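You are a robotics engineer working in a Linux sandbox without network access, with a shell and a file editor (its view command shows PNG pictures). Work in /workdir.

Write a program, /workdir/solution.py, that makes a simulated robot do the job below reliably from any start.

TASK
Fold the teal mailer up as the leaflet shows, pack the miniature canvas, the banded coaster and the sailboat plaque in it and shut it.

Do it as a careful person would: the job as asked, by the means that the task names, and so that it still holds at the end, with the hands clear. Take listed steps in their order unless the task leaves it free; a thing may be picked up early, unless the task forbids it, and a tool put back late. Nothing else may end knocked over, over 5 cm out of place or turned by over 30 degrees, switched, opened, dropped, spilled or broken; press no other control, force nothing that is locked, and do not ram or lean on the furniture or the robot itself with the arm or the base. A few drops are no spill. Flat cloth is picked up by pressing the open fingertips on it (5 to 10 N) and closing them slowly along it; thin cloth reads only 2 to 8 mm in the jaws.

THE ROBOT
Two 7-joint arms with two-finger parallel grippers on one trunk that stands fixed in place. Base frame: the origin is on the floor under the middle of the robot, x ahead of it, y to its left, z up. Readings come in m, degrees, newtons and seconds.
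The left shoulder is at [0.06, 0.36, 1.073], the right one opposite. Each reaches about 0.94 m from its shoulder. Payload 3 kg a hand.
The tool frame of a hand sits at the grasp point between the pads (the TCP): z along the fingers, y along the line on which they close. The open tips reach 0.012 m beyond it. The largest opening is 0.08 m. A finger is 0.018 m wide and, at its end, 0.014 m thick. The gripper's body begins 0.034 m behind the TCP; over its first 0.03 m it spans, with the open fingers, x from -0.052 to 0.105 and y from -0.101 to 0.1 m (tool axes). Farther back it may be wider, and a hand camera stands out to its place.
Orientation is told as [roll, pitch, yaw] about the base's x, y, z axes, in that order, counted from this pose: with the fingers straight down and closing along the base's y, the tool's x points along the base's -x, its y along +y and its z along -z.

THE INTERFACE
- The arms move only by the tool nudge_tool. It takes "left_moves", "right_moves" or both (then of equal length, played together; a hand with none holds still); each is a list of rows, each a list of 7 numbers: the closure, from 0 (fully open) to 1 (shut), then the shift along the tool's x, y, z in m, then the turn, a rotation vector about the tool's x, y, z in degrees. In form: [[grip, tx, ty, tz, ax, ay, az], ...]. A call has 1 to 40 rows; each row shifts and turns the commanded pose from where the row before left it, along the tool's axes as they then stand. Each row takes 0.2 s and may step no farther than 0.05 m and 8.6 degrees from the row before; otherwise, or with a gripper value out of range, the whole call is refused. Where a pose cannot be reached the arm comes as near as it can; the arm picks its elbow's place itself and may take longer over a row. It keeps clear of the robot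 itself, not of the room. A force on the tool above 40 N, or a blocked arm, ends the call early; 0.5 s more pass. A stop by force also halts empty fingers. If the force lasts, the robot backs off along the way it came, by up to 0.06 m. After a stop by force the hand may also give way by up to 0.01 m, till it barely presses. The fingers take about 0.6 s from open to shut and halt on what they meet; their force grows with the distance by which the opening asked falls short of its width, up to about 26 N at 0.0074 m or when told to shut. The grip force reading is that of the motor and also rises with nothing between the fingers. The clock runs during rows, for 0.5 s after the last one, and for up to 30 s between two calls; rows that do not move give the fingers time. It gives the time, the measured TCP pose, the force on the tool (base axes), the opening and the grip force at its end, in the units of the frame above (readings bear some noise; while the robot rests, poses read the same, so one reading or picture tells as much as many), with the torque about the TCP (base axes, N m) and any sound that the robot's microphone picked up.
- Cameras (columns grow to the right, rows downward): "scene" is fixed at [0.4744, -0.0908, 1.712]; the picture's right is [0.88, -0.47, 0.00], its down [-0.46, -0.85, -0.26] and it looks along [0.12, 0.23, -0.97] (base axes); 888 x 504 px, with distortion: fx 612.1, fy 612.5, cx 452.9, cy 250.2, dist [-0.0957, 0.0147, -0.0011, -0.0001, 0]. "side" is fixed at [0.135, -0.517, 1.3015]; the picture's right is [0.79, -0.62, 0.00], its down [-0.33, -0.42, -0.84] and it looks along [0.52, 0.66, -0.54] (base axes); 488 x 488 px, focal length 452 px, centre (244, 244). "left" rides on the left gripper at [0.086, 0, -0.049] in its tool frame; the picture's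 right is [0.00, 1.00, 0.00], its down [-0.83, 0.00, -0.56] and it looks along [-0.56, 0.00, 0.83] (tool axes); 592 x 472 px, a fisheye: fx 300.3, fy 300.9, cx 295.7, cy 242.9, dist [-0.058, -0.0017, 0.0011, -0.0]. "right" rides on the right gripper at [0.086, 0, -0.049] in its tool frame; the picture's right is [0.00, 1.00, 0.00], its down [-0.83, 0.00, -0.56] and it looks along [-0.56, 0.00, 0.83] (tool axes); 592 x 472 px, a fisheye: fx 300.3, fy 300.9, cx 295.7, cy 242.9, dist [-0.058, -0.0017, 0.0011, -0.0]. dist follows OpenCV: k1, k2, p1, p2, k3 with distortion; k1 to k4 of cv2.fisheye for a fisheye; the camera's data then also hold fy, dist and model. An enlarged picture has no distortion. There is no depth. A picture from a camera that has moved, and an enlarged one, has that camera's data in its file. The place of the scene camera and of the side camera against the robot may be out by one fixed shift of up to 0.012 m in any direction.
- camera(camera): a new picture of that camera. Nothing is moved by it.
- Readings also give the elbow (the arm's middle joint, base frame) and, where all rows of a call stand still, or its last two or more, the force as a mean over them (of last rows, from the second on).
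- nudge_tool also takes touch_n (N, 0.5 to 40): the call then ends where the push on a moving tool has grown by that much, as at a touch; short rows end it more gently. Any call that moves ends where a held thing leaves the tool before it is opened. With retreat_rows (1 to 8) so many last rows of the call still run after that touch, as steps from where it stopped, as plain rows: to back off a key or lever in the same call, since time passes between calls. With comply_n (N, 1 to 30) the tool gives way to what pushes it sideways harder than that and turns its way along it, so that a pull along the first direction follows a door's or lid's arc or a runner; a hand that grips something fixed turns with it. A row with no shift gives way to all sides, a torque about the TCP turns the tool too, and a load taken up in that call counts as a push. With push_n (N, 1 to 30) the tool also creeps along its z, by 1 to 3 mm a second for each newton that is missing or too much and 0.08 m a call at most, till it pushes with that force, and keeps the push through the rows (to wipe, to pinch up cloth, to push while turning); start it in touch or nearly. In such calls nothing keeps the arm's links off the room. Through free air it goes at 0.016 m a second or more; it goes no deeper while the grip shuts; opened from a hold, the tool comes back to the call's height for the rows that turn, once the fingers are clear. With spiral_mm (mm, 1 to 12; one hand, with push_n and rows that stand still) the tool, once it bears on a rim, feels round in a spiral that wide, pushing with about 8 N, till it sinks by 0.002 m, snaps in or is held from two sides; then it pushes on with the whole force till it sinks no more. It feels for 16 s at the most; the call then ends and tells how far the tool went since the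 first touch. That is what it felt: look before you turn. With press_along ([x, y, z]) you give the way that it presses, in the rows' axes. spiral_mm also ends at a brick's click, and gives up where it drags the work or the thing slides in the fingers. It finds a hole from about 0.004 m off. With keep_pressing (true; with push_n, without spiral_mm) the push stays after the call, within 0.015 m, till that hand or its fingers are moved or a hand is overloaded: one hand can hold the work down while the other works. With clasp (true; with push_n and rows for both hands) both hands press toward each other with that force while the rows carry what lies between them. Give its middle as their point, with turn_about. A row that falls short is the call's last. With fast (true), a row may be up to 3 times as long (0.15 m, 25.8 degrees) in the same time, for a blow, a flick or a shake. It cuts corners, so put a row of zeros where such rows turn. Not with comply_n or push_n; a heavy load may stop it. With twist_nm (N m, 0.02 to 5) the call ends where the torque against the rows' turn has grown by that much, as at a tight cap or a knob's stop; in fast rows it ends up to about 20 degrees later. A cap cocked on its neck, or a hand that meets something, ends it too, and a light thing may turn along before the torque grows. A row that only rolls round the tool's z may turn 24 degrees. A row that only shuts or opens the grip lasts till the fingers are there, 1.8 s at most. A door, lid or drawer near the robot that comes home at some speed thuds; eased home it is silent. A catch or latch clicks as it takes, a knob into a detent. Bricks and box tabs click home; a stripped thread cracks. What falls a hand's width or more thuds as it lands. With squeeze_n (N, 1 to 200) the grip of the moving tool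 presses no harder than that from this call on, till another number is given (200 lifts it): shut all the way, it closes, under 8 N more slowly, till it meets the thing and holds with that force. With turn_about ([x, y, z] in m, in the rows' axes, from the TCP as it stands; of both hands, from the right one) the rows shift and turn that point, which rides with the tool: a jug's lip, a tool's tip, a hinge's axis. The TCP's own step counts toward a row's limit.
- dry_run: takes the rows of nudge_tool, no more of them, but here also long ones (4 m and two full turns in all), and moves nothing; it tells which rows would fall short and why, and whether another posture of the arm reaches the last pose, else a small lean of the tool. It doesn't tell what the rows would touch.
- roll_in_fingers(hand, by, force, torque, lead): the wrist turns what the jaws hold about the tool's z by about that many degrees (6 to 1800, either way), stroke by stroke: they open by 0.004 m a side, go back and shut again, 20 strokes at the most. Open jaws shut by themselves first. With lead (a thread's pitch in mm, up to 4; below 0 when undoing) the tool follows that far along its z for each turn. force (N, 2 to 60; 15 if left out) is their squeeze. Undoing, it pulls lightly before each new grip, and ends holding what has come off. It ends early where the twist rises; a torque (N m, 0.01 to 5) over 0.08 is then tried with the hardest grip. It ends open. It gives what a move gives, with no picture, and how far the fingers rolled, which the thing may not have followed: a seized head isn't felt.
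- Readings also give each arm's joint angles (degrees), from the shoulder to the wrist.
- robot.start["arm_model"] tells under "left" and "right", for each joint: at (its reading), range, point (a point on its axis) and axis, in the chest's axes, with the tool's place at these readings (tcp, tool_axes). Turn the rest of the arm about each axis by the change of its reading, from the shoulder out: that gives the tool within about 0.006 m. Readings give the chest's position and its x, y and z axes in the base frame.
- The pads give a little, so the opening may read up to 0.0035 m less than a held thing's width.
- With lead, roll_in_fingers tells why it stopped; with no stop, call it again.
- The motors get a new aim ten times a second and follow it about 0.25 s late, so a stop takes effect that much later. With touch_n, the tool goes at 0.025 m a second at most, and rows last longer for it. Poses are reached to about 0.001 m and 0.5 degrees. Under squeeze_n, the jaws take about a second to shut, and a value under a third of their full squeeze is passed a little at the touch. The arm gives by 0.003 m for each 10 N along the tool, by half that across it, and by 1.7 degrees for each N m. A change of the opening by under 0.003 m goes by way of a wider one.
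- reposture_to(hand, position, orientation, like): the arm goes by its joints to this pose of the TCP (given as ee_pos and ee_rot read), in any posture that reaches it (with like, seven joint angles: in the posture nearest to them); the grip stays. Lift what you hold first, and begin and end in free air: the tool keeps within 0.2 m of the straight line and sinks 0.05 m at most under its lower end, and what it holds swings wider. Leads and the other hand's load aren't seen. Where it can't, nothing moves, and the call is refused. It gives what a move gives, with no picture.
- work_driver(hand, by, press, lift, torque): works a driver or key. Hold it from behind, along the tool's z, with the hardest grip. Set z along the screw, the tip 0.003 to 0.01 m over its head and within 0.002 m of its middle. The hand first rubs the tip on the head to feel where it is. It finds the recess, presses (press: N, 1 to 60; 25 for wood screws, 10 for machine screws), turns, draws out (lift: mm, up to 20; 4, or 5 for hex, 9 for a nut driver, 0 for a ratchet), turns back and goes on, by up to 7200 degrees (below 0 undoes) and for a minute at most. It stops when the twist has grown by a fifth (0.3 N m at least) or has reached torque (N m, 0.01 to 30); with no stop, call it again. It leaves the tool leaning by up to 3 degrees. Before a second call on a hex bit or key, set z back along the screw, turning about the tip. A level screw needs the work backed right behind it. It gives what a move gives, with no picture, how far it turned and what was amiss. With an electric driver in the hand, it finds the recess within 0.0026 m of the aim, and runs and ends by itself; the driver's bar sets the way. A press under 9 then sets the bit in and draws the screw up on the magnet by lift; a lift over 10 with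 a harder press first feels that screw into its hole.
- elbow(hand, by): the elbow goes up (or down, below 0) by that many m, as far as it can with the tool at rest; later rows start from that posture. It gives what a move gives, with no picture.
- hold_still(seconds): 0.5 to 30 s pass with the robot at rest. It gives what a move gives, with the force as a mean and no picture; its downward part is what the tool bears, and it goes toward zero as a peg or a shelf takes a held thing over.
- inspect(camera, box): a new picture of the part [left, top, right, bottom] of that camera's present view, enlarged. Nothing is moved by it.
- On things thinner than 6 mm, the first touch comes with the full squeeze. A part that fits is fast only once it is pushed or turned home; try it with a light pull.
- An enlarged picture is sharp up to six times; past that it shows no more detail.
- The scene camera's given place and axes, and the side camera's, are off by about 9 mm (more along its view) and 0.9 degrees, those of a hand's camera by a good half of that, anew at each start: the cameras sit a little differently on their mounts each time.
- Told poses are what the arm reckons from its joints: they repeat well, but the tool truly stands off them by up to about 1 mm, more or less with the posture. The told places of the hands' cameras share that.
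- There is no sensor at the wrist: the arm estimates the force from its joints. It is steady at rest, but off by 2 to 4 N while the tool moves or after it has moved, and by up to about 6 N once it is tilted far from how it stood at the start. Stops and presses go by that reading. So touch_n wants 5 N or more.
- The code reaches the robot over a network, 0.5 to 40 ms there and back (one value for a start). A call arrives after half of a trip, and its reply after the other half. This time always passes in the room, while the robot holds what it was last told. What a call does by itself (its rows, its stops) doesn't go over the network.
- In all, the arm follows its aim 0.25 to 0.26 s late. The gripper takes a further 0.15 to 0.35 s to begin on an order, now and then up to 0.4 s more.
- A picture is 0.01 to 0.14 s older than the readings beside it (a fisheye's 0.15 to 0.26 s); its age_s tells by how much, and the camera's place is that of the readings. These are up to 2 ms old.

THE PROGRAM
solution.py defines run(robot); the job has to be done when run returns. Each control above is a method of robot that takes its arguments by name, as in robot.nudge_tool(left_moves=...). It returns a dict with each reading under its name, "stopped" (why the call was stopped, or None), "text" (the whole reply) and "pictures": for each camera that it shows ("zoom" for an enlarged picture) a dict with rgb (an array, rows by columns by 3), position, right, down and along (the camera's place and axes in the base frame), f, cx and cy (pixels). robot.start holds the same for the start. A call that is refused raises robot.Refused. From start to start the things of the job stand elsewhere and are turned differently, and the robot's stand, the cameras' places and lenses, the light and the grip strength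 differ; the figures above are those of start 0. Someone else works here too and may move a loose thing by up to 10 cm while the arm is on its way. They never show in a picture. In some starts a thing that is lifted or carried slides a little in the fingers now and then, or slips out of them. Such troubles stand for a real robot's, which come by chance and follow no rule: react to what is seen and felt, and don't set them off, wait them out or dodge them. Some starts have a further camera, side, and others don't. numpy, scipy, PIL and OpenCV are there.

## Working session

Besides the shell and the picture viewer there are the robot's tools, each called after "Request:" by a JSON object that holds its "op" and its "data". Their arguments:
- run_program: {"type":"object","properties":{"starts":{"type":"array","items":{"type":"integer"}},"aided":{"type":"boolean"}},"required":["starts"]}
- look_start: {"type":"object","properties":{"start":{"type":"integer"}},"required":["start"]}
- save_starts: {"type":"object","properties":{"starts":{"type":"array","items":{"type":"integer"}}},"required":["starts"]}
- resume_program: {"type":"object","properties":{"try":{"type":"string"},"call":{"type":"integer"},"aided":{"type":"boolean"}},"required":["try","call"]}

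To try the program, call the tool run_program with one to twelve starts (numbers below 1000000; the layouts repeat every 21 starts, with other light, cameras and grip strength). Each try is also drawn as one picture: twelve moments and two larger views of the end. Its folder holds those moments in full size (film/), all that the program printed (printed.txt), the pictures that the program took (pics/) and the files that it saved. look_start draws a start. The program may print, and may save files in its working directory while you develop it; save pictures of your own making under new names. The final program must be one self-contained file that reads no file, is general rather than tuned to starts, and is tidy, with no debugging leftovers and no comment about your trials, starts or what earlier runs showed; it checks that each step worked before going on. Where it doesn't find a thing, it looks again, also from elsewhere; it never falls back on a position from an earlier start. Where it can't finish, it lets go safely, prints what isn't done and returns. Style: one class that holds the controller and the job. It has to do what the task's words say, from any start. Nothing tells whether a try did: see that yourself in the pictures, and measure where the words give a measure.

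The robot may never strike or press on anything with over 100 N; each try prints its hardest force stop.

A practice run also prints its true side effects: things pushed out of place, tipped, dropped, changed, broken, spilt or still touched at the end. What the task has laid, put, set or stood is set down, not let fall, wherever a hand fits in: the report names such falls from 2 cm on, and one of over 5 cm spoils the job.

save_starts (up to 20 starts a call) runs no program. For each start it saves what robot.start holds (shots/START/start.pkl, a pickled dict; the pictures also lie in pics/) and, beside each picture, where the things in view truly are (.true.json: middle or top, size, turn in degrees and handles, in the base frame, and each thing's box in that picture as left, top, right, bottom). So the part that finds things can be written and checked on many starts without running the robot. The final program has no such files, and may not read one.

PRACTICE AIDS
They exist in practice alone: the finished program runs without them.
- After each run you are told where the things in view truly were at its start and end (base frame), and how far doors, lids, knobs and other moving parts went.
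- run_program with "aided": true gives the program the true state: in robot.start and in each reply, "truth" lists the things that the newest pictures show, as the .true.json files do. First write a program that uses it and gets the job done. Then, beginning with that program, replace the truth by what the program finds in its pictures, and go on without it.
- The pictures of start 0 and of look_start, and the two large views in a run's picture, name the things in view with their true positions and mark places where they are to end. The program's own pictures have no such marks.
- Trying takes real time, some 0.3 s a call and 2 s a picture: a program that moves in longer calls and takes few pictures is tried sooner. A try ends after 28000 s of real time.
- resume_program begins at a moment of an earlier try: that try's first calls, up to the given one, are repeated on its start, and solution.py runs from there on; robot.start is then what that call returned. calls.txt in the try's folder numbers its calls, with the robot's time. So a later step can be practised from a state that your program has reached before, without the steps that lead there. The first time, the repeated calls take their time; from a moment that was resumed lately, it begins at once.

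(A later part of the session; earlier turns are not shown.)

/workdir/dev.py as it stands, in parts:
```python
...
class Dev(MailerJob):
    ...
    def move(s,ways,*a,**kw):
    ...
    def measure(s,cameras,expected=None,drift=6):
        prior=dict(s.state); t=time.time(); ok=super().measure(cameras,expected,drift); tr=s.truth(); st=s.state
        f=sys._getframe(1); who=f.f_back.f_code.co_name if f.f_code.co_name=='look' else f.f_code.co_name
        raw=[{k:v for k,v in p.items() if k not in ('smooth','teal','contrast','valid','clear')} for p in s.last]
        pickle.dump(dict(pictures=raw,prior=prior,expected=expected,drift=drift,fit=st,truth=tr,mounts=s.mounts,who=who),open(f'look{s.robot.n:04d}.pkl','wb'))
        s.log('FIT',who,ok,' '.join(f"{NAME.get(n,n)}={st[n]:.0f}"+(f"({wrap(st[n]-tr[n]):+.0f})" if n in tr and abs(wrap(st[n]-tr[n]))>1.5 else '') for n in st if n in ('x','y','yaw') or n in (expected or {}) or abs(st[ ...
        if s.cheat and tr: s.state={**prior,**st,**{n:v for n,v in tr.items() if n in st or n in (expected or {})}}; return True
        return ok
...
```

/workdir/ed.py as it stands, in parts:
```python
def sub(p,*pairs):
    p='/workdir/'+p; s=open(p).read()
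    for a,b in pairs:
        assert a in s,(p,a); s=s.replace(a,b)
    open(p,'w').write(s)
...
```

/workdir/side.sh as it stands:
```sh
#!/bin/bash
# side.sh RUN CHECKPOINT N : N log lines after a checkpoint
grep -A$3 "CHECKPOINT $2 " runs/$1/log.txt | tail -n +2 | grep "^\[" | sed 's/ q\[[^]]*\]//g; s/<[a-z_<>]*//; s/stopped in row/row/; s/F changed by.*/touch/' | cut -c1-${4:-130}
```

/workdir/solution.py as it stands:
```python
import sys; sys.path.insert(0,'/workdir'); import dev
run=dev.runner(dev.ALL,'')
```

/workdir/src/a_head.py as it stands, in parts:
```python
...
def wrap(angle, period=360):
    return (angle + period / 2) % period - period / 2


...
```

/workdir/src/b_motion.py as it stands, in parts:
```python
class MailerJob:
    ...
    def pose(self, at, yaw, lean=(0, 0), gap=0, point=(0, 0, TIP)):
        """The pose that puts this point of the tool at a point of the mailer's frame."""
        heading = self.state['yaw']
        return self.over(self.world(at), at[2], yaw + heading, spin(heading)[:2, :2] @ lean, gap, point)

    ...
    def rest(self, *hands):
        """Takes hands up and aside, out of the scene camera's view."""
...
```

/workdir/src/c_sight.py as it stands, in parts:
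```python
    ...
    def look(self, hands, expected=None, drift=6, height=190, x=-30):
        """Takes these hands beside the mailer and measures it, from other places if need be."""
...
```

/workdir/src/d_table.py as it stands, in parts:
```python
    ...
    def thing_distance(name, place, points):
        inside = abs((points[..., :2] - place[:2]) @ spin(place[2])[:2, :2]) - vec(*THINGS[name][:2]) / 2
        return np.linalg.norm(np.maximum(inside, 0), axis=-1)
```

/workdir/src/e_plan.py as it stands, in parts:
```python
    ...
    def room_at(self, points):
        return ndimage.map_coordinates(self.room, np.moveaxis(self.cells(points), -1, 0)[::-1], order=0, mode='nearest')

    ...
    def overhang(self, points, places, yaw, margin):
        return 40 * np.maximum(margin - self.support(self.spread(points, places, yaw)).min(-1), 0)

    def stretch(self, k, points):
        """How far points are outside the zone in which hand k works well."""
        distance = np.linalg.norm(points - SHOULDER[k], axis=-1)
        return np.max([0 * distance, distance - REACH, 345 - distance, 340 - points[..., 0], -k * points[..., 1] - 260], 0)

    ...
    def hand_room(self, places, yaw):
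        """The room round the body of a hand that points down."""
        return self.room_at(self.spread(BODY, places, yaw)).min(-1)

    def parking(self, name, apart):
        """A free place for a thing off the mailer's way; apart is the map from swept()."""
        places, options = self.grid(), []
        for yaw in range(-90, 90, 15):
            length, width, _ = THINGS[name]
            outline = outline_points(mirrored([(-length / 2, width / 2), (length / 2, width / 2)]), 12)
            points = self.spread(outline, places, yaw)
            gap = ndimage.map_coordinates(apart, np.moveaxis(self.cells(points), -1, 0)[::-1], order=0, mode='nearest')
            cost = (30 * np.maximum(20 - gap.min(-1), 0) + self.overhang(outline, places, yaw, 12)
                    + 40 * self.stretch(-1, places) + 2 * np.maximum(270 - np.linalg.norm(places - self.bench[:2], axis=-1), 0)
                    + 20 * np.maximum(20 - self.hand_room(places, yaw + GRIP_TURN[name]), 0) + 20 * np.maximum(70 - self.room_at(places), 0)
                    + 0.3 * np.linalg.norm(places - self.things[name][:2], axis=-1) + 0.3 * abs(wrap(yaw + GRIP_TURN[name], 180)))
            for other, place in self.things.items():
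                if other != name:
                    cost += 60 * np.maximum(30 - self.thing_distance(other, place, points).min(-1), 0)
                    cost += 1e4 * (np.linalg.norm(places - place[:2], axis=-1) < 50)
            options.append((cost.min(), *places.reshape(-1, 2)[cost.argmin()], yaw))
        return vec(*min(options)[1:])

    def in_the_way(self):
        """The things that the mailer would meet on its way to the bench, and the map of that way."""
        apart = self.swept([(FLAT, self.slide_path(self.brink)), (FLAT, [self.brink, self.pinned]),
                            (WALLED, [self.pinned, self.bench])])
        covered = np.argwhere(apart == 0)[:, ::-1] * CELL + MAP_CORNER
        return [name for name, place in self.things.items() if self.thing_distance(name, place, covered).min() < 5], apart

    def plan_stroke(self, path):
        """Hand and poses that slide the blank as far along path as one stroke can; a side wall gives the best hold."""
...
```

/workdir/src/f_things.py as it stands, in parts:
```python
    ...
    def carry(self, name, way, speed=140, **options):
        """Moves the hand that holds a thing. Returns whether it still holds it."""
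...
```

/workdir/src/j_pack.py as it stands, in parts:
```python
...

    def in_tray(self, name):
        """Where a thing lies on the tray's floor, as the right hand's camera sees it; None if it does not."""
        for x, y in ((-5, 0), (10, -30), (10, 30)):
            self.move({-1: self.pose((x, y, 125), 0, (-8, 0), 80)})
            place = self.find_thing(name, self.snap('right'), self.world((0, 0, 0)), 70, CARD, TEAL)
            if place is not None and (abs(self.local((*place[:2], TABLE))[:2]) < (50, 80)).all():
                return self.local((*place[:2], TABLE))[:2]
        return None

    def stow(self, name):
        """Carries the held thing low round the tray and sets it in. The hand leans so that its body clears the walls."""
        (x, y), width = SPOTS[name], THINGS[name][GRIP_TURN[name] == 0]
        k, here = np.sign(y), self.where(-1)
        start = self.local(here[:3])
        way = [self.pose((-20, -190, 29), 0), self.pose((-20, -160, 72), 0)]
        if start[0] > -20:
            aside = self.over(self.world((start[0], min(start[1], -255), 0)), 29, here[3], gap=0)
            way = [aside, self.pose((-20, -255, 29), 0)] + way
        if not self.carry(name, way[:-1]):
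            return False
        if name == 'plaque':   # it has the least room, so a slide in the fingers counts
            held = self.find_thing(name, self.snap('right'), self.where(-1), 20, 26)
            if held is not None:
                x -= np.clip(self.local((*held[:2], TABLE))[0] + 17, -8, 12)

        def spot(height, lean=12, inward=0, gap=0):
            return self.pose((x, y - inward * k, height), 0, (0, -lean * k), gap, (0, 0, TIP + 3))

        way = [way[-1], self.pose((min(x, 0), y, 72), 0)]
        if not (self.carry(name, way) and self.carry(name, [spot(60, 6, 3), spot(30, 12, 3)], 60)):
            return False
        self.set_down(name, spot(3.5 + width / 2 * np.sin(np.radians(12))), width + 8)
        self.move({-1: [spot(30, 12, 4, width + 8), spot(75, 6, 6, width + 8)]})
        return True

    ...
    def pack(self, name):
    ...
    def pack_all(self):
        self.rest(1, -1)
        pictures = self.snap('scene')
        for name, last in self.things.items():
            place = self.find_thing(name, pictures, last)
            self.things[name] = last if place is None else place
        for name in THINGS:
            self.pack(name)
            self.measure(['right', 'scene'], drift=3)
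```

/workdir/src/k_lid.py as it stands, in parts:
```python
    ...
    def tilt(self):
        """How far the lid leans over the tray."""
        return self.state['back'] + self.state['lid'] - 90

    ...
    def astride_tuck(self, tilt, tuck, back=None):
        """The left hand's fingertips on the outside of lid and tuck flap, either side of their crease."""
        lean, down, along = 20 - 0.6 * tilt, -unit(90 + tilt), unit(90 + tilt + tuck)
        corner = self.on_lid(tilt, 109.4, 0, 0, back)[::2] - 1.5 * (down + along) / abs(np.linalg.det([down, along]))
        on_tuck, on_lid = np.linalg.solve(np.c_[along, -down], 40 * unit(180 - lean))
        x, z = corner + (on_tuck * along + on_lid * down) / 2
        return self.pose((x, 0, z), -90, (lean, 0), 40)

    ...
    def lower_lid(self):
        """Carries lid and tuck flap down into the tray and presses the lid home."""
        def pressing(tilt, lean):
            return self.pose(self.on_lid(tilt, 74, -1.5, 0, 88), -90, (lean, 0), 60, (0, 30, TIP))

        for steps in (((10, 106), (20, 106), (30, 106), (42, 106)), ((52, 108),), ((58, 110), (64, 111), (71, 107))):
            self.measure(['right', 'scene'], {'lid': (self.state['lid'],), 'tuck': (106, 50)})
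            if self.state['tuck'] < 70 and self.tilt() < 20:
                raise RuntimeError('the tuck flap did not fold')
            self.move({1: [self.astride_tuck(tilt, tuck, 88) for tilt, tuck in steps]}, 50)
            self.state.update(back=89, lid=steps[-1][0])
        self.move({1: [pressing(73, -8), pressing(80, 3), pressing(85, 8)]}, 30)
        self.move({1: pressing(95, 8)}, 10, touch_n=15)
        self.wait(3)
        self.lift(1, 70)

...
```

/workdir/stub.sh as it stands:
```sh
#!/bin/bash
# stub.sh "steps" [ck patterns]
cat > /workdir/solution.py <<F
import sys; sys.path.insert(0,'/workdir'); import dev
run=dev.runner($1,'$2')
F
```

```bash
cd /workdir; python3 - <<'E'
from ed import sub,cut
sub('src/e_plan.py',("""    def parking(self, name, apart):""","""    def behind_lid(self, places):
        \"\"\"How far places lie where the mailer's lid, once upright, would be in the right arm's way.\"\"\"
        return np.maximum(np.minimum(places[..., 1] + 30, places[..., 0] - self.bench[0] + 60), 0)

    def parking(self, name, apart):"""),
("""            cost = (30 * np.maximum(20 - gap.min(-1), 0) + self.overhang(outline, places, yaw, 12)
                    + 40 * self.stretch(-1, places) + 2 * np.maximum(270 - np.linalg.norm(places - self.bench[:2], axis=-1), 0)
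                    + 20 * np.maximum(20 - self.hand_room(places, yaw + GRIP_TURN[name]), 0) + 20 * np.maximum(70 - self.room_at(places), 0)
                    + 0.3 * np.linalg.norm(places - self.things[name][:2], axis=-1) + 0.3 * abs(wrap(yaw + GRIP_TURN[name], 180)))
""","""            cost = (30 * np.maximum(20 - gap.min(-1), 0) + self.overhang(outline, places, yaw, 12)
                    + 40 * (self.stretch(-1, places) + self.behind_lid(places))
                    + 2 * np.maximum(270 - np.linalg.norm(places - self.bench[:2], axis=-1), 0)
                    + 20 * np.maximum(20 - self.hand_room(places, yaw + GRIP_TURN[name]), 0)
                    + 20 * np.maximum(70 - self.room_at(places), 0)
                    + 0.3 * np.linalg.norm(places - self.things[name][:2], axis=-1)
                    + 0.3 * abs(wrap(yaw + GRIP_TURN[name], 180)))
"""),
("""        return [name for name, place in self.things.items() if self.thing_distance(name, place, covered).min() < 5], apart
""","""        return [name for name, place in self.things.items()
                if self.thing_distance(name, place, covered).min() < 5 or self.behind_lid(place) > 15], apart
"""))
sub('src/j_pack.py',("""    def in_tray(self, name):""","""    def check_tray(self):
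        \"\"\"Makes sure that the tray still stands where it was measured; if not, the left hand goes to look.\"\"\"
        state, place = self.state, self.place()
        if self.measure(['left', 'right', 'scene'], drift=8) and np.linalg.norm(self.place() - place) < 6:
            self.state = state
        else:
            self.look([1], drift=20)
            self.rest(1)

    def in_tray(self, name):"""),
("""        if name == 'plaque':   # it has""","""        self.check_tray()
        if name == 'plaque':   # it has"""),
("""        way = [self.pose((-20, -190, 29), 0), self.pose((-20, -160, 72), 0)]
""","""        way = [self.pose((-20, -190, 29), 0)]
"""),("self.carry(name, way[:-1])","self.carry(name, way)"),
("way = [way[-1], self.pose((min(x, 0), y, 72), 0)]","way = [self.pose((-20, -160, 72), 0), self.pose((min(x, 0), y, 72), 0)]"),
("""            self.measure(['right', 'scene'], drift=3)
""","""            if not self.measure(['right', 'scene'], drift=3):
                self.look([1, -1], drift=20, height=220)
                self.rest(1)
"""),
("""        for name in THINGS:
            self.pack(name)""","""        for name in [name for name in THINGS if name in self.things]:
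            self.pack(name)"""))
sub('src/k_lid.py',("""            self.move({1: [self.astride_tuck(tilt, tuck, 88) for tilt, tuck in steps]}, 50)
""","""            reached = min(self.tilt() + 3, 40)
            self.move({1: [self.astride_tuck(tilt, tuck, 88) for tilt, tuck in steps if tilt > reached]}, 50)
"""))
E
sed -n '/def clear_way/,/def slide_to/p' src/g_blank.py; cat t.py | head -40; ./side.sh 117_start68 pack_all 120 200 | grep -A12 "fold_tuck" | cut -c1-150 | head -8; ./side.sh 117_start74 fold_side1 120 200 | grep -E "FIT|THING|left the|leant" | cut -c1-110 | head -30
```

```text
    def clear_way(self):
        """Plans the mailer's places and moves the things that lie on its way."""
        for _ in range(5):
            self.plan_places()
            names, apart = self.in_the_way()
            if not names:
                return
            for name in names:
                self.park(name, apart)

    def slide_to_brink(self):
import pickle,json,types,dev,sys
from dev import *
ims=[]
for n in map(int,sys.argv[1:]):
    st=pickle.load(open(f'shots/{n}/start.pkl','rb')); s=MailerJob(types.SimpleNamespace(start=st))
    P=[s.prepared(c,st['pictures'][c]) for c in ('left','right','scene')]; th={}
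    import glob
    for f in glob.glob(f'shots/{n}/pics/*.true.json'):
        j=json.load(open(f)); th.update({t['name']:t for t in (j if isinstance(j,list) else j.get('things',j.get('truth')))})
    s.state,sc=s.find_blank(P); s.state,_=s.fit(P,s.state,dict(x=15,y=15,yaw=5),True); o=f'{n} {sc:.2f}'
    for nme in THINGS:
        tr=[v for k,v in th.items() if k.endswith(nme)]; p=s.find_thing(nme,P[1:]); 
        if tr: s.things[nme]=t=vec(tr[0]['centre'][0]*1000,tr[0]['centre'][1]*1000,tr[0]['yaw'])
        o+=f" :{np.linalg.norm((p-t)[:2]):.0f}" if p is not None and tr else f' :-'
    s.map_table(P); im=s.table_map(P[-1],'smooth').astype(np.uint8).copy(); im[s.room==0]//=np.array([1,4,4],np.uint8)
    pl=np.stack(np.meshgrid(*map(np.arange,MAP_CELLS)),-1)*CELL+MAP_CORNER; im[abs(s.support(pl))<1.5]=(0,255,0)
    s.plan_places(); path=s.slide_path(s.brink); names,ap=s.in_the_way(); print(o,s.brink.round(),s.pinned,s.bench,names)
    for nme in names: s.things[nme]=p=s.parking(nme,ap); cv2.polylines(im,[np.round(s.cells(s.spread(mirrored([(-THINGS[nme][0]/2,THINGS[nme][1]/2),(THINGS[nme][0]/2,THINGS[nme][1]/2)]),p,p[2]))).astype(np.int32)],True,(0,0,0),2)
    for o,p,c in [(FLAT,p,(255,255,255)) for p in path[::6]]+[(FLAT,s.brink,(255,255,0)),(FLAT,s.pinned,(255,0,255)),(WALLED,s.bench,(0,0,255))]:
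        cv2.polylines(im,[np.round(s.cells(s.spread(o,p,p[2]))).astype(np.int32)],True,c,1)
    ims.append(im.transpose(1,0,2)[::-1,::-1][20:,:440])
cv2.imwrite('v/a.png',np.vstack([np.hstack(ims[:3]),np.hstack(ims[3:6])])[...,::-1])
[583 #379]   fold_tuck |L [108 1 201] F[-1 0 1] op40.0
[586 #380]   fold_tuck |L [ 47 0 162] F[4 1 6] op39.8
[587 #381]   fold_tuck |L [ 46 0 153] F[1 1 6] op40.0
[589 #382]   stay |R [ 61 -53 129] F[-4 0 -2] op75.9
[592 #383]   let_go_wing |R [ 40 -130 129] F[-2 2 -4] op75.9
[593 #384]   shut |R [ 0 -240 170] F[ 0 1 -2] op75.9
[594 #387] FIT lower_lid False Li=97(+42) Rt=87(+3) x=567 y=-5(+3) yaw=-2 lid=5(-3) eLB=90(+11) wR=98(-5)
[594 #387] EXC Traceback (most recent call last):
[446 #280] THING coaster None 
[446 #280] THING plaque [ 439.5088 -170.4913   89.    ] [ 1.5088 -0.4913  0.    ]
[446 #280] THING canvas [ 672.6545 -127.8324  203.    ] [ 2.6545  0.1676 -1.    ]
[459 #290] FIT shift_tray True Lo=88(+37) Lt=86(+31) Li=97(+40) x=535(+2) y=145 yaw=-3 F=92(+3) eLB=90(+7) eLF
[466 #294] THING coaster [641. -42.   0.] [  1.   0. -84.]
[468 #297] THING coaster [642. -42.   0.] [  2.   0. -84.]
[487 #311] THING coaster [539.9892 105.965    0.    ] [  0.9892  -1.035  -80.    ]
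[493 #317] FIT pack_all True Rt=85(+4) Ri=101(+3) x=537(+2) y=145 yaw=-3 F=92(+3) eRF=86(-4) eLF=90(+6)
[498 #320] THING plaque [ 439.5088 -169.4913   89.    ] [1.5088 0.5087 0.    ]
[500 #323] THING plaque [ 440.0176 -168.9827   89.    ] [2.0176 1.0173 0.    ]
[509 #330] THING plaque [509.9537 -42.549   87.    ] [3.9537 1.451  0.    ]
[520 #339] THING plaque [510.4039 119.1447  87.    ] [1.4039 0.1447 0.    ]
[521 #342] FIT pack_all True Lo=83 Li=97(+40) Rt=85(+4) Ri=101(+3) x=537 y=147 yaw=-3 F=92(+3) eRF=86(-4)
[526 #345] THING canvas [ 670.6877 -127.0377  203.    ] [ 0.6877  0.9623 -1.    ]
[528 #348] THING canvas [ 671.1479 -126.8424  203.    ] [ 1.1479  1.1576 -1.    ]
[549 #362] THING canvas [542.9813 184.0212 178.    ] [ 0.9813  1.0212 -1.    ]
[550 #365] FIT pack_all True Li=97(+40) Rt=85(+4) Ri=101(+3) x=537 y=146 yaw=-3 F=92(+3) eLF=90(+7)
[570 #377] FIT shift_tray True Lo=81(+45) Lt=86(+31) Li=97(+40) x=490(+2) y=70 yaw=-0 F=89 eLB=90(+12) eLF=90(
[574 #382] FIT shut True Lo=81(+45) Lt=86(+31) Li=97(+40) Ro=85(-5) Rt=86(+5) Ri=103(+5) x=489 y=72(+2) yaw=0 
[586 #392] FIT shut True Lo=81(+42) Lt=86(+31) Li=97(+40) Ro=85(-5) Rt=86(+5) Ri=103(+5) x=487 y=73(+2) yaw=-0
[608 #408] FIT shut True Ro=88 Rt=85(+4) Ri=102(+4) x=501(+2) y=75 yaw=-3 lid=6 eRF=83(-7)
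[622 #417] FIT lower_lid True Li=97(+41) Ro=85(-4) Rt=88(+7) Ri=102(+4) x=501 y=77(+2) yaw=-3 lid=7 eLB=90(+11
[626 #421] FIT lower_lid True Li=97(+41) Ro=84(-6) Rt=88(+7) Ri=102(+4) x=500 y=79(+2) yaw=-3 B=92 lid=38 eRF=
[628 #425] FIT lower_lid True Li=97(+41) Rt=90(+9) x=500 y=81(+3) yaw=-3 lid=48 eRF=82(-7) eLF=90(+3) wR=98(-5
```

```bash
cd /workdir; timeout 500 python3 t.py 4 11 14 3 8 12; ./stub.sh "dev.ALL" ""
```

```text
4 0.93 :2 :3 :2 [366. 170.   0.] [370. 170.   0.] [520.  90.   0.] ['canvas']
11 0.89 :3 :4 :5 [372. 140.   0.] [370. 140.   0.] [530. 120.   0.] []
14 0.94 :2 :3 :1 [364. 130.   0.] [360. 130.   0.] [540.  80.   0.] []
3 0.88 :3 :3 :3 [416. 140.   0.] [420. 140.   0.] [530. 200.   0.] []
8 0.93 :3 :1 :5 [466. 170.   0.] [470. 170.   0.] [570. 110.   0.] []
12 0.95 :3 :4 :4 [414. 180.   0.] [410. 180.   0.] [560. 150.   0.] []
```

View /workdir/v/a.png

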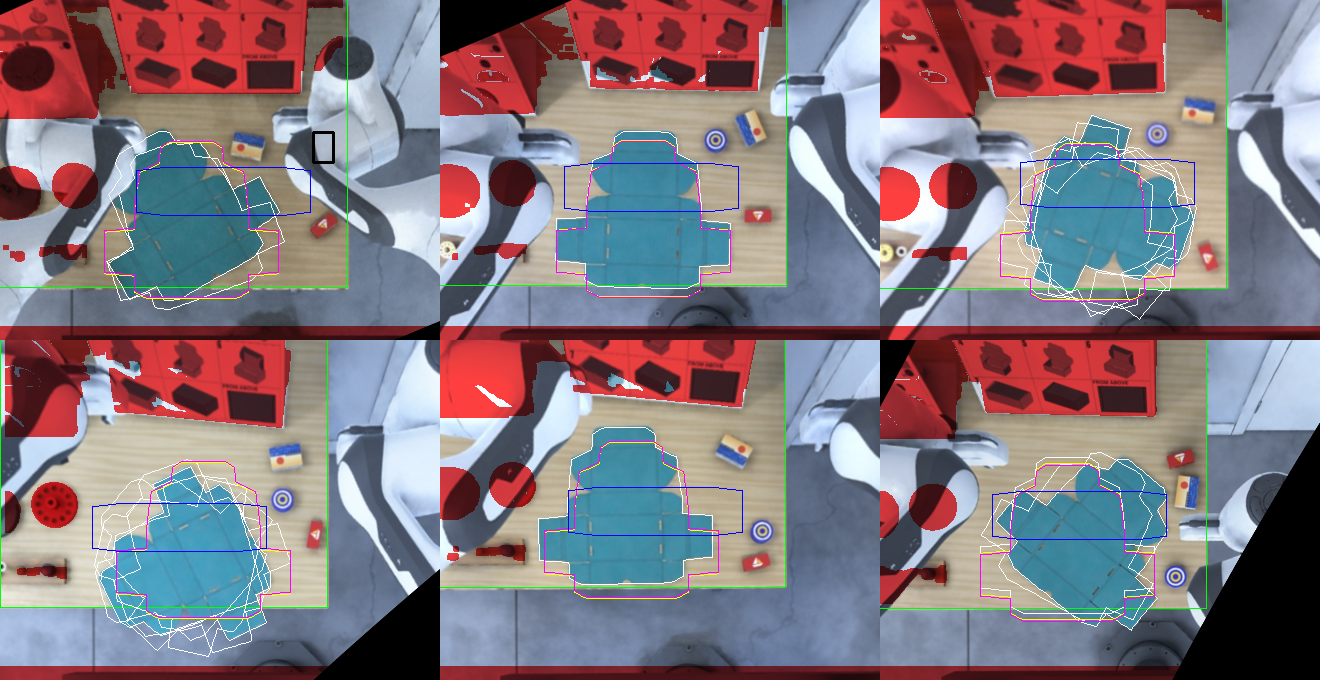

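Request:
{"op": "run_program", "data": {"starts": [88,89,90,92,95,73,75,76,78,79,82,83], "aided": true}}

```text
start 88: the program ran to its end; ended at 805 s after 554 calls; force stops 1, the hardest at 40 N; side effects: none; picture: runs/118_start88/film.png
truly, at the start (base frame, m): teal mailer middle [0.405, 0.165, 0.741], turned -60.0 degrees; miniature canvas middle [0.628, 0.031, 0.748], turned 78.0 degrees; teal mailer inside top [0.408, 0.167, 0.743], turned -60.0 degrees; banded coaster middle [0.694, -0.065, 0.748], turned -171.0 degrees; sailboat plaque middle [0.433, -0.156, 0.749], turned 130.0 degrees; teal mailer back wall middle [0.479, 0.207, 0.741], turned to -0.0 degrees (shut 90.0, open 0.0); teal mailer lid middle [0.552, 0.249, 0.741], turned to -0.0 degrees (shut 90.0, open 0.0); teal mailer left back ear middle [0.421, 0.306, 0.741], turned to 0.0 degrees (shut 90.0, open 0.0); teal mailer left lid wing middle [0.501, 0.339, 0.741], turned to 0.0 degrees (shut 90.0, open 0.0); teal mailer right lid wing middle [0.604, 0.16, 0.741], turned to 0.0 degrees (shut 90.0, open 0.0); teal mailer right back ear middle [0.535, 0.107, 0.741], turned to 0.0 degrees (shut 90.0, open 0.0); teal mailer tuck flap middle [0.622, 0.289, 0.741], turned to -0.0 degrees (shut 90.0, open 0.0); teal mailer left outer wall middle [0.344, 0.271, 0.741], turned to -0.0 degrees (shut 90.0, open 0.0); teal mailer right inner wall middle [0.498, 0.003, 0.741], turned to 0.0 degrees (shut 90.0, open 0.0); teal mailer left wall top middle [0.328, 0.299, 0.741], turned to 0.0 degrees (shut 90.0, open 0.0); teal mailer right outer wall middle [0.466, 0.058, 0.741], turned to -0.0 degrees (shut 90.0, open 0.0)
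truly, at the end (base frame, m): teal mailer middle [0.486, 0.076, 0.741], turned -96.0 degrees; miniature canvas middle [0.49, 0.116, 0.751], turned -4.0 degrees; teal mailer inside top [0.49, 0.075, 0.743], turned -96.0 degrees; banded coaster middle [0.495, 0.028, 0.751], turned -169.0 degrees; sailboat plaque middle [0.449, 0.042, 0.752], turned 85.0 degrees; teal mailer left lid wing middle [0.493, 0.153, 0.819], turned to 101.1 degrees (shut 90.0, open 0.0); teal mailer right lid wing middle [0.477, -0.001, 0.819], turned to 103.3 degrees (shut 90.0, open 0.0); teal mailer left wall top middle [0.495, 0.165, 0.8], turned to 87.2 degrees (shut 90.0, open 0.0); teal mailer right wall top middle [0.477, -0.014, 0.8], turned to 82.7 degrees (shut 90.0, open 0.0); teal mailer left front ear middle [0.46, 0.169, 0.772], turned to 89.4 degrees (shut 90.0, open 0.0); teal mailer right front ear middle [0.442, -0.011, 0.772], turned to 89.5 degrees (shut 90.0, open 0.0); teal mailer left outer wall middle [0.495, 0.169, 0.771], turned to 89.5 degrees (shut 90.0, open 0.0); teal mailer right outer wall middle [0.476, -0.017, 0.771], turned to 89.6 degrees (shut 90.0, open 0.0); teal mailer left inner wall middle [0.495, 0.162, 0.771], turned to 92.1 degrees (shut 90.0, open 0.0); teal mailer tuck flap middle [0.432, 0.081, 0.864], turned to 51.9 degrees (shut 90.0, open 0.0); teal mailer right inner wall middle [0.477, -0.01, 0.772], turned to 96.5 degrees (shut 90.0, open 0.0)
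truly, parts that move: teal mailer back wall turns from 90 (shut) to 0 (open) degrees: -0 at the start, -0 to 91.5 on the way, 91.1 at the end; teal mailer lid turns from 90 (shut) to 0 (open) degrees: -0 at the start, -0.2 to 82.3 on the way, 48.8 at the end; teal mailer left back ear turns from 90 (shut) to 0 (open) degrees: 0 at the start, -0.2 to 133.7 on the way, 89.5 at the end; teal mailer left lid wing turns from 90 (shut) to 0 (open) degrees: 0 at the start, 0 to 172 on the way, 101.1 at the end; teal mailer right lid wing turns from 90 (shut) to 0 (open) degrees: 0 at the start, -5.7 to 172 on the way, 103.3 at the end; teal mailer right back ear turns from 90 (shut) to 0 (open) degrees: 0 at the start, 0 to 131.6 on the way, 89.5 at the end; teal mailer tuck flap turns from 90 (shut) to 0 (open) degrees: -0 at the start, -0 to 110.1 on the way, 51.9 at the end; teal mailer left outer wall turns from 90 (shut) to 0 (open) degrees: -0 at the start, -1.3 to 90.4 on the way, 89.5 at the end
Trying again: stopped in row 4 (left hand): the force on the tool passed its limit at 40 N (the readings are from after the stop); the commanded pose is now the measured one.
Trying again: the tuck flap did not fold.
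FAILED shut 805 RuntimeError('the lid did not stay shut')

start 89: the program ran to its end; ended at 643 s after 433 calls; force stops 2, the hardest at 43 N; side effects: mailer left dust is still touched; picture: runs/118_start89/film.png
truly, at the start (base frame, m): teal mailer middle [0.668, 0.042, 0.741], turned -152.0 degrees; miniature canvas middle [0.689, -0.296, 0.748], turned 143.0 degrees; teal mailer inside top [0.67, 0.038, 0.743], turned -152.0 degrees; banded coaster middle [0.58, -0.223, 0.748], turned -61.0 degrees; sailboat plaque middle [0.435, -0.096, 0.749], turned 19.0 degrees; teal mailer front wall middle [0.628, 0.117, 0.741], turned to 0.0 degrees (shut 90.0, open 0.0); teal mailer left front ear middle [0.729, 0.17, 0.741], turned to -0.0 degrees (shut 90.0, open 0.0); teal mailer left outer wall middle [0.776, 0.1, 0.741], turned to -0.0 degrees (shut 90.0, open 0.0); teal mailer left wall top middle [0.804, 0.115, 0.741], turned to 0.0 degrees (shut 90.0, open 0.0); teal mailer right front ear middle [0.527, 0.061, 0.741], turned to -0.0 degrees (shut 90.0, open 0.0); teal mailer left inner wall middle [0.832, 0.131, 0.741], turned to 0.0 degrees (shut 90.0, open 0.0); teal mailer back wall middle [0.709, -0.034, 0.741], turned to -0.0 degrees (shut 90.0, open 0.0); teal mailer left back ear middle [0.809, 0.022, 0.741], turned to 0.0 degrees (shut 90.0, open 0.0); teal mailer right outer wall middle [0.56, -0.016, 0.741], turned to -0.0 degrees (shut 90.0, open 0.0); teal mailer right wall top middle [0.532, -0.032, 0.741], turned to 0.0 degrees (shut 90.0, open 0.0); teal mailer right inner wall middle [0.504, -0.047, 0.741], turned to 0.0 degrees (shut 90.0, open 0.0)
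truly, at the end (base frame, m): teal mailer middle [0.574, -0.026, 0.741], turned -82.0 degrees; miniature canvas middle [0.585, 0.015, 0.751], turned -172.0 degrees; teal mailer inside top [0.578, -0.025, 0.743], turned -82.0 degrees; banded coaster middle [0.608, -0.06, 0.751], turned -58.0 degrees; sailboat plaque middle [0.565, -0.055, 0.752], turned -85.0 degrees; teal mailer front wall middle [0.515, -0.034, 0.77], turned to 83.9 degrees (shut 90.0, open 0.0); teal mailer left front ear middle [0.527, 0.058, 0.772], turned to 89.4 degrees (shut 90.0, open 0.0); teal mailer left wall top middle [0.561, 0.064, 0.8], turned to 88.5 degrees (shut 90.0, open 0.0); teal mailer left lid wing middle [0.588, 0.057, 0.846], turned to 96.1 degrees (shut 90.0, open 0.0); teal mailer left inner wall middle [0.562, 0.06, 0.771], turned to 90.8 degrees (shut 90.0, open 0.0); teal mailer left outer wall middle [0.561, 0.067, 0.771], turned to 89.4 degrees (shut 90.0, open 0.0); teal mailer lid middle [0.62, -0.019, 0.852], turned to 23.0 degrees (shut 90.0, open 0.0); teal mailer left back ear middle [0.595, 0.068, 0.772], turned to 89.4 degrees (shut 90.0, open 0.0); teal mailer tuck flap middle [0.597, -0.022, 0.929], turned to -0.3 degrees (shut 90.0, open 0.0); teal mailer back wall middle [0.633, -0.017, 0.77], turned to 83.9 degrees (shut 90.0, open 0.0); teal mailer right front ear middle [0.553, -0.12, 0.772], turned to 89.4 degrees (shut 90.0, open 0.0)
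truly, parts that move: teal mailer front wall turns from 90 (shut) to 0 (open) degrees: 0 at the start, -35.4 to 142.5 on the way, 83.9 at the end; teal mailer left front ear turns from 90 (shut) to 0 (open) degrees: -0 at the start, -12.8 to 134.3 on the way, 89.4 at the end; teal mailer left outer wall turns from 90 (shut) to 0 (open) degrees: -0 at the start, -0.5 to 90.4 on the way, 89.4 at the end; teal mailer left wall top turns from 90 (shut) to 0 (open) degrees: 0 at the start, -1.1 to 94.9 on the way, 88.5 at the end; teal mailer right front ear turns from 90 (shut) to 0 (open) degrees: -0 at the start, -12.8 to 134.6 on the way, 89.4 at the end; teal mailer left inner wall turns from 90 (shut) to 0 (open) degrees: 0 at the start, -1.1 to 109.7 on the way, 90.8 at the end; teal mailer back wall turns from 90 (shut) to 0 (open) degrees: -0 at the start, -0 to 91.3 on the way, 83.9 at the end; teal mailer left back ear turns from 90 (shut) to 0 (open) degrees: 0 at the start, 0 to 132.5 on the way, 89.4 at the end
Trying again: a wing was not clamped on the lid.
Trying again: stopped in row 3 (left hand): the force on the tool passed its limit at 40 N (the readings are from after the stop); the commanded pose is now the measured one.
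FAILED shut 643 Blocked('stopped in row 3 (left hand): the force on the tool passed its limit at 43 N (the readings are from after the stop); the commanded pose is now the measured one')

start 90: the program ran to its end; ended at 677 s after 453 calls; force stops 0; side effects: none; picture: runs/118_start90/film.png
truly, at the start (base frame, m): teal mailer middle [0.556, 0.154, 0.741], turned -153.0 degrees; miniature canvas middle [0.71, -0.176, 0.748], turned -135.0 degrees; teal mailer inside top [0.558, 0.151, 0.743], turned -153.0 degrees; banded coaster middle [0.439, -0.198, 0.748], turned -29.0 degrees; sailboat plaque middle [0.554, -0.176, 0.749], turned 71.0 degrees; teal mailer tuck flap middle [0.668, -0.069, 0.741], turned to -0.0 degrees (shut 90.0, open 0.0); teal mailer right outer wall middle [0.446, 0.099, 0.741], turned to -0.0 degrees (shut 90.0, open 0.0); teal mailer right lid wing middle [0.54, -0.045, 0.741], turned to 0.0 degrees (shut 90.0, open 0.0); teal mailer right front ear middle [0.415, 0.178, 0.741], turned to -0.0 degrees (shut 90.0, open 0.0); teal mailer front wall middle [0.518, 0.23, 0.741], turned to 0.0 degrees (shut 90.0, open 0.0); teal mailer right wall top middle [0.417, 0.085, 0.741], turned to 0.0 degrees (shut 90.0, open 0.0); teal mailer right back ear middle [0.491, 0.027, 0.741], turned to 0.0 degrees (shut 90.0, open 0.0); teal mailer back wall middle [0.594, 0.078, 0.741], turned to -0.0 degrees (shut 90.0, open 0.0); teal mailer right inner wall middle [0.389, 0.07, 0.741], turned to 0.0 degrees (shut 90.0, open 0.0); teal mailer lid middle [0.632, 0.003, 0.741], turned to -0.0 degrees (shut 90.0, open 0.0); teal mailer left outer wall middle [0.665, 0.209, 0.741], turned to -0.0 degrees (shut 90.0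, open 0.0)
truly, at the end (base frame, m): teal mailer middle [0.497, 0.085, 0.741], turned -91.0 degrees; teal mailer inside top [0.501, 0.085, 0.743], turned -91.0 degrees; banded coaster middle [0.517, 0.045, 0.751], turned -30.0 degrees; sailboat plaque middle [0.473, 0.053, 0.752], turned 88.0 degrees; holed disc middle [0.585, 0.409, 0.75], turned -90.0 degrees; cast iron foot middle [0.565, 0.562, 0.819], turned -90.0 degrees; spacer tube middle [0.42, 0.488, 0.787], turned -90.0 degrees; brush carousel leaflet middle [0.848, 0.562, 0.873], turned -90.0 degrees; top knob middle [0.42, 0.414, 0.76], turned -90.0 degrees; peg board middle [0.42, 0.562, 0.753], turned -90.0 degrees; bearing washer middle [0.42, 0.636, 0.759], turned -90.0 degrees; drip pan middle [0.585, 0.715, 0.752], turned -90.0 degrees; teal mailer left wall top middle [0.499, 0.175, 0.8], turned to 84.0 degrees (shut 90.0, open 0.0); teal mailer left back ear middle [0.53, 0.174, 0.769], turned to 89.5 degrees (shut 90.0, open 0.0); teal mailer left outer wall middle [0.499, 0.178, 0.771], turned to 89.5 degrees (shut 90.0, open 0.0); teal mailer left inner wall middle [0.499, 0.171, 0.772], turned to 95.3 degrees (shut 90.0, open 0.0)
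truly, parts that move: teal mailer tuck flap turns from 90 (shut) to 0 (open) degrees: -0 at the start, -0 to 111.4 on the way, 87.9 at the end; teal mailer right outer wall turns from 90 (shut) to 0 (open) degrees: -0 at the start, -2 to 90.5 on the way, 89.5 at the end; teal mailer right lid wing turns from 90 (shut) to 0 (open) degrees: 0 at the start, -5.7 to 172 on the way, 103.2 at the end; teal mailer right front ear turns from 90 (shut) to 0 (open) degrees: -0 at the start, -15.1 to 133.9 on the way, 89.5 at the end; teal mailer front wall turns from 90 (shut) to 0 (open) degrees: 0 at the start, -36.7 to 143.7 on the way, 89.3 at the end; teal mailer right wall top turns from 90 (shut) to 0 (open) degrees: 0 at the start, -0.6 to 88.5 on the way, 86.2 at the end; teal mailer right back ear turns from 90 (shut) to 0 (open) degrees: 0 at the start, 0 to 131.1 on the way, 89.5 at the end; teal mailer back wall turns from 90 (shut) to 0 (open) degrees: -0 at the start, -0 to 91.5 on the way, 90.8 at the end
OK 677

start 92: the program ran to its end; ended at 670 s after 451 calls; force stops 0; side effects: none; picture: runs/118_start92/film.png
truly, at the start (base frame, m): teal mailer middle [0.504, 0.18, 0.741], turned -89.0 degrees; miniature canvas middle [0.714, -0.089, 0.748], turned -118.0 degrees; teal mailer inside top [0.508, 0.181, 0.743], turned -89.0 degrees; banded coaster middle [0.514, -0.156, 0.748], turned 57.0 degrees; sailboat plaque middle [0.439, -0.141, 0.749], turned -77.0 degrees; teal mailer left outer wall middle [0.502, 0.303, 0.741], turned to -0.0 degrees (shut 90.0, open 0.0); teal mailer front wall middle [0.418, 0.179, 0.741], turned to 0.0 degrees (shut 90.0, open 0.0); teal mailer left front ear middle [0.418, 0.294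, 0.741], turned to -0.0 degrees (shut 90.0, open 0.0); teal mailer back wall middle [0.589, 0.182, 0.741], turned to -0.0 degrees (shut 90.0, open 0.0); teal mailer left wall top middle [0.501, 0.335, 0.741], turned to 0.0 degrees (shut 90.0, open 0.0); teal mailer left back ear middle [0.586, 0.297, 0.741], turned to 0.0 degrees (shut 90.0, open 0.0); teal mailer left inner wall middle [0.501, 0.367, 0.741], turned to 0.0 degrees (shut 90.0, open 0.0); teal mailer right outer wall middle [0.505, 0.058, 0.741], turned to -0.0 degrees (shut 90.0, open 0.0); teal mailer right front ear middle [0.421, 0.064, 0.741], turned to -0.0 degrees (shut 90.0, open 0.0); teal mailer right back ear middle [0.59, 0.067, 0.741], turned to 0.0 degrees (shut 90.0, open 0.0); teal mailer lid middle [0.673, 0.183, 0.741], turned to -0.0 degrees (shut 90.0, open 0.0)
truly, at the end (base frame, m): teal mailer middle [0.494, 0.073, 0.741], turned -93.0 degrees; miniature canvas middle [0.496, 0.111, 0.751], turned 177.0 degrees; teal mailer inside top [0.498, 0.073, 0.743], turned -93.0 degrees; banded coaster middle [0.515, 0.031, 0.751], turned 76.0 degrees; sailboat plaque middle [0.469, 0.041, 0.752], turned -92.0 degrees; holed disc middle [0.635, 0.459, 0.75], turned -90.0 degrees; spacer tube middle [0.47, 0.538, 0.787], turned -90.0 degrees; top knob middle [0.47, 0.464, 0.76], turned -90.0 degrees; cast iron foot middle [0.615, 0.612, 0.819], turned -90.0 degrees; ball ring middle [0.47, 0.612, 0.76], turned -90.0 degrees; peg board middle [0.47, 0.612, 0.753], turned -90.0 degrees; bearing washer middle [0.47, 0.686, 0.759], turned -90.0 degrees; brush carousel leaflet middle [0.898, 0.612, 0.873], turned -90.0 degrees; teal mailer left wall top middle [0.499, 0.163, 0.8], turned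 to 88.0 degrees (shut 90.0, open 0.0); teal mailer left back ear middle [0.53, 0.162, 0.769], turned to 89.5 degrees (shut 90.0, open 0.0); teal mailer left outer wall middle [0.499, 0.167, 0.771], turned to 89.5 degrees (shut 90.0, open 0.0)
truly, parts that move: teal mailer left outer wall turns from 90 (shut) to 0 (open) degrees: -0 at the start, -0.5 to 90.4 on the way, 89.5 at the end; teal mailer front wall turns from 90 (shut) to 0 (open) degrees: 0 at the start, -37 to 143.9 on the way, 89.2 at the end; teal mailer left front ear turns from 90 (shut) to 0 (open) degrees: -0 at the start, -16.1 to 132.7 on the way, 89.5 at the end; teal mailer back wall turns from 90 (shut) to 0 (open) degrees: -0 at the start, -0 to 91.5 on the way, 91.2 at the end; teal mailer left wall top turns from 90 (shut) to 0 (open) degrees: 0 at the start, -1.5 to 97.4 on the way, 88 at the end; teal mailer left back ear turns from 90 (shut) to 0 (open) degrees: 0 at the start, -0.3 to 134.7 on the way, 89.5 at the end; teal mailer left inner wall turns from 90 (shut) to 0 (open) degrees: 0 at the start, -1 to 112 on the way, 91.3 at the end; teal mailer right outer wall turns from 90 (shut) to 0 (open) degrees: -0 at the start, -2 to 90.5 on the way, 89.6 at the end
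Trying again: stopped in row 1 (left hand): the arm was blocked (hand on something outside); the commanded pose is now the measured one.
OK 670

start 95: the program ran to its end; ended at 649 s after 449 calls; force stops 0; side effects: none; picture: runs/118_start95/film.png
truly, at the start (base frame, m): teal mailer middle [0.391, 0.138, 0.741], turned -91.0 degrees; miniature canvas middle [0.67, -0.128, 0.748], turned -156.0 degrees; teal mailer inside top [0.395, 0.138, 0.743], turned -91.0 degrees; banded coaster middle [0.64, -0.042, 0.748], turned 84.0 degrees; sailboat plaque middle [0.455, -0.146, 0.749], turned 91.0 degrees; teal mailer left lid wing middle [0.564, 0.238, 0.741], turned to 0.0 degrees (shut 90.0, open 0.0); teal mailer left back ear middle [0.478, 0.251, 0.741], turned to 0.0 degrees (shut 90.0, open 0.0); teal mailer lid middle [0.56, 0.134, 0.741], turned to -0.0 degrees (shut 90.0, open 0.0); teal mailer tuck flap middle [0.64, 0.132, 0.741], turned to -0.0 degrees (shut 90.0, open 0.0); teal mailer back wall middle [0.476, 0.136, 0.741], turned to -0.0 degrees (shut 90.0, open 0.0); holed disc middle [0.535, 0.459, 0.75], turned -90.0 degrees; teal mailer left outer wall middle [0.394, 0.261, 0.741], turned to -0.0 degrees (shut 90.0, open 0.0); teal mailer left wall top middle [0.394, 0.293, 0.741], turned to 0.0 degrees (shut 90.0, open 0.0); teal mailer left inner wall middle [0.395, 0.325, 0.741], turned to 0.0 degrees (shut 90.0, open 0.0); teal mailer right lid wing middle [0.559, 0.031, 0.741], turned to 0.0 degrees (shut 90.0, open 0.0); teal mailer right inner wall middle [0.386, -0.048, 0.741], turned to 0.0 degrees (shut 90.0, open 0.0)
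truly, at the end (base frame, m): teal mailer middle [0.502, 0.069, 0.741], turned -92.0 degrees; miniature canvas middle [0.504, 0.106, 0.751], turned 180.0 degrees; teal mailer inside top [0.506, 0.069, 0.743], turned -92.0 degrees; banded coaster middle [0.526, 0.028, 0.751], turned 77.0 degrees; sailboat plaque middle [0.472, 0.037, 0.752], turned 89.0 degrees; holed disc middle [0.535, 0.459, 0.75], turned -90.0 degrees; brush carousel leaflet middle [0.798, 0.612, 0.873], turned -90.0 degrees; cast iron foot middle [0.515, 0.612, 0.819], turned -90.0 degrees; spacer tube middle [0.37, 0.538, 0.787], turned -90.0 degrees; top knob middle [0.37, 0.464, 0.76], turned -90.0 degrees; ball ring middle [0.37, 0.612, 0.76], turned -90.0 degrees; teal mailer left wall top middle [0.505, 0.159, 0.8], turned to 85.0 degrees (shut 90.0, open 0.0); peg board middle [0.37, 0.612, 0.753], turned -90.0 degrees; teal mailer left back ear middle [0.537, 0.158, 0.77], turned to 89.5 degrees (shut 90.0, open 0.0); teal mailer left outer wall middle [0.505, 0.163, 0.771], turned to 89.5 degrees (shut 90.0, open 0.0); teal mailer left inner wall middle [0.505, 0.155, 0.772], turned to 94.2 degrees (shut 90.0, open 0.0)
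truly, parts that move: teal mailer left lid wing turns from 90 (shut) to 0 (open) degrees: 0 at the start, 0 to 172 on the way, 93.3 at the end; teal mailer left back ear turns from 90 (shut) to 0 (open) degrees: 0 at the start, -0.2 to 133.2 on the way, 89.5 at the end; teal mailer lid turns from 90 (shut) to 0 (open) degrees: -0 at the start, -0 to 93.2 on the way, 93.2 at the end; teal mailer tuck flap turns from 90 (shut) to 0 (open) degrees: -0 at the start, -0 to 108.4 on the way, 86.1 at the end; teal mailer back wall turns from 90 (shut) to 0 (open) degrees: -0 at the start, -0 to 91.5 on the way, 89.2 at the end; teal mailer left outer wall turns from 90 (shut) to 0 (open) degrees: -0 at the start, -1.2 to 90.4 on the way, 89.5 at the end; teal mailer left wall top turns from 90 (shut) to 0 (open) degrees: 0 at the start, -1.3 to 93.7 on the way, 85 at the end; teal mailer left inner wall turns from 90 (shut) to 0 (open) degrees: 0 at the start, -0.8 to 111.1 on the way, 94.2 at the end
OK 649

start 73: the program ran to its end; ended at 676 s after 458 calls; force stops 0; side effects: none; picture: runs/118_start73/film.png
truly, at the start (base frame, m): teal mailer middle [0.48, 0.098, 0.741], turned -39.0 degrees; miniature canvas middle [0.532, -0.133, 0.748], turned -103.0 degrees; teal mailer inside top [0.483, 0.101, 0.743], turned -39.0 degrees; banded coaster middle [0.314, 0.001, 0.748], turned -166.0 degrees; sailboat plaque middle [0.402, -0.101, 0.749], turned -28.0 degrees; teal mailer tuck flap middle [0.638, 0.291, 0.741], turned to -0.0 degrees (shut 90.0, open 0.0); teal mailer lid middle [0.588, 0.229, 0.741], turned to -0.0 degrees (shut 90.0, open 0.0); teal mailer left lid wing middle [0.508, 0.295, 0.741], turned to 0.0 degrees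 (shut 90.0, open 0.0); teal mailer right front ear middle [0.515, -0.04, 0.741], turned to -0.0 degrees (shut 90.0, open 0.0); teal mailer right lid wing middle [0.668, 0.164, 0.741], turned to 0.0 degrees (shut 90.0, open 0.0); holed disc middle [0.535, 0.459, 0.75], turned -90.0 degrees; teal mailer back wall middle [0.534, 0.164, 0.741], turned to -0.0 degrees (shut 90.0, open 0.0); teal mailer left back ear middle [0.445, 0.236, 0.741], turned to 0.0 degrees (shut 90.0, open 0.0); teal mailer right inner wall middle [0.624, -0.02, 0.741], turned to 0.0 degrees (shut 90.0, open 0.0); teal mailer right wall top middle [0.6, 0.0, 0.741], turned to 0.0 degrees (shut 90.0, open 0.0); teal mailer right outer wall middle [0.575, 0.021, 0.741], turned to -0.0 degrees (shut 90.0, open 0.0)
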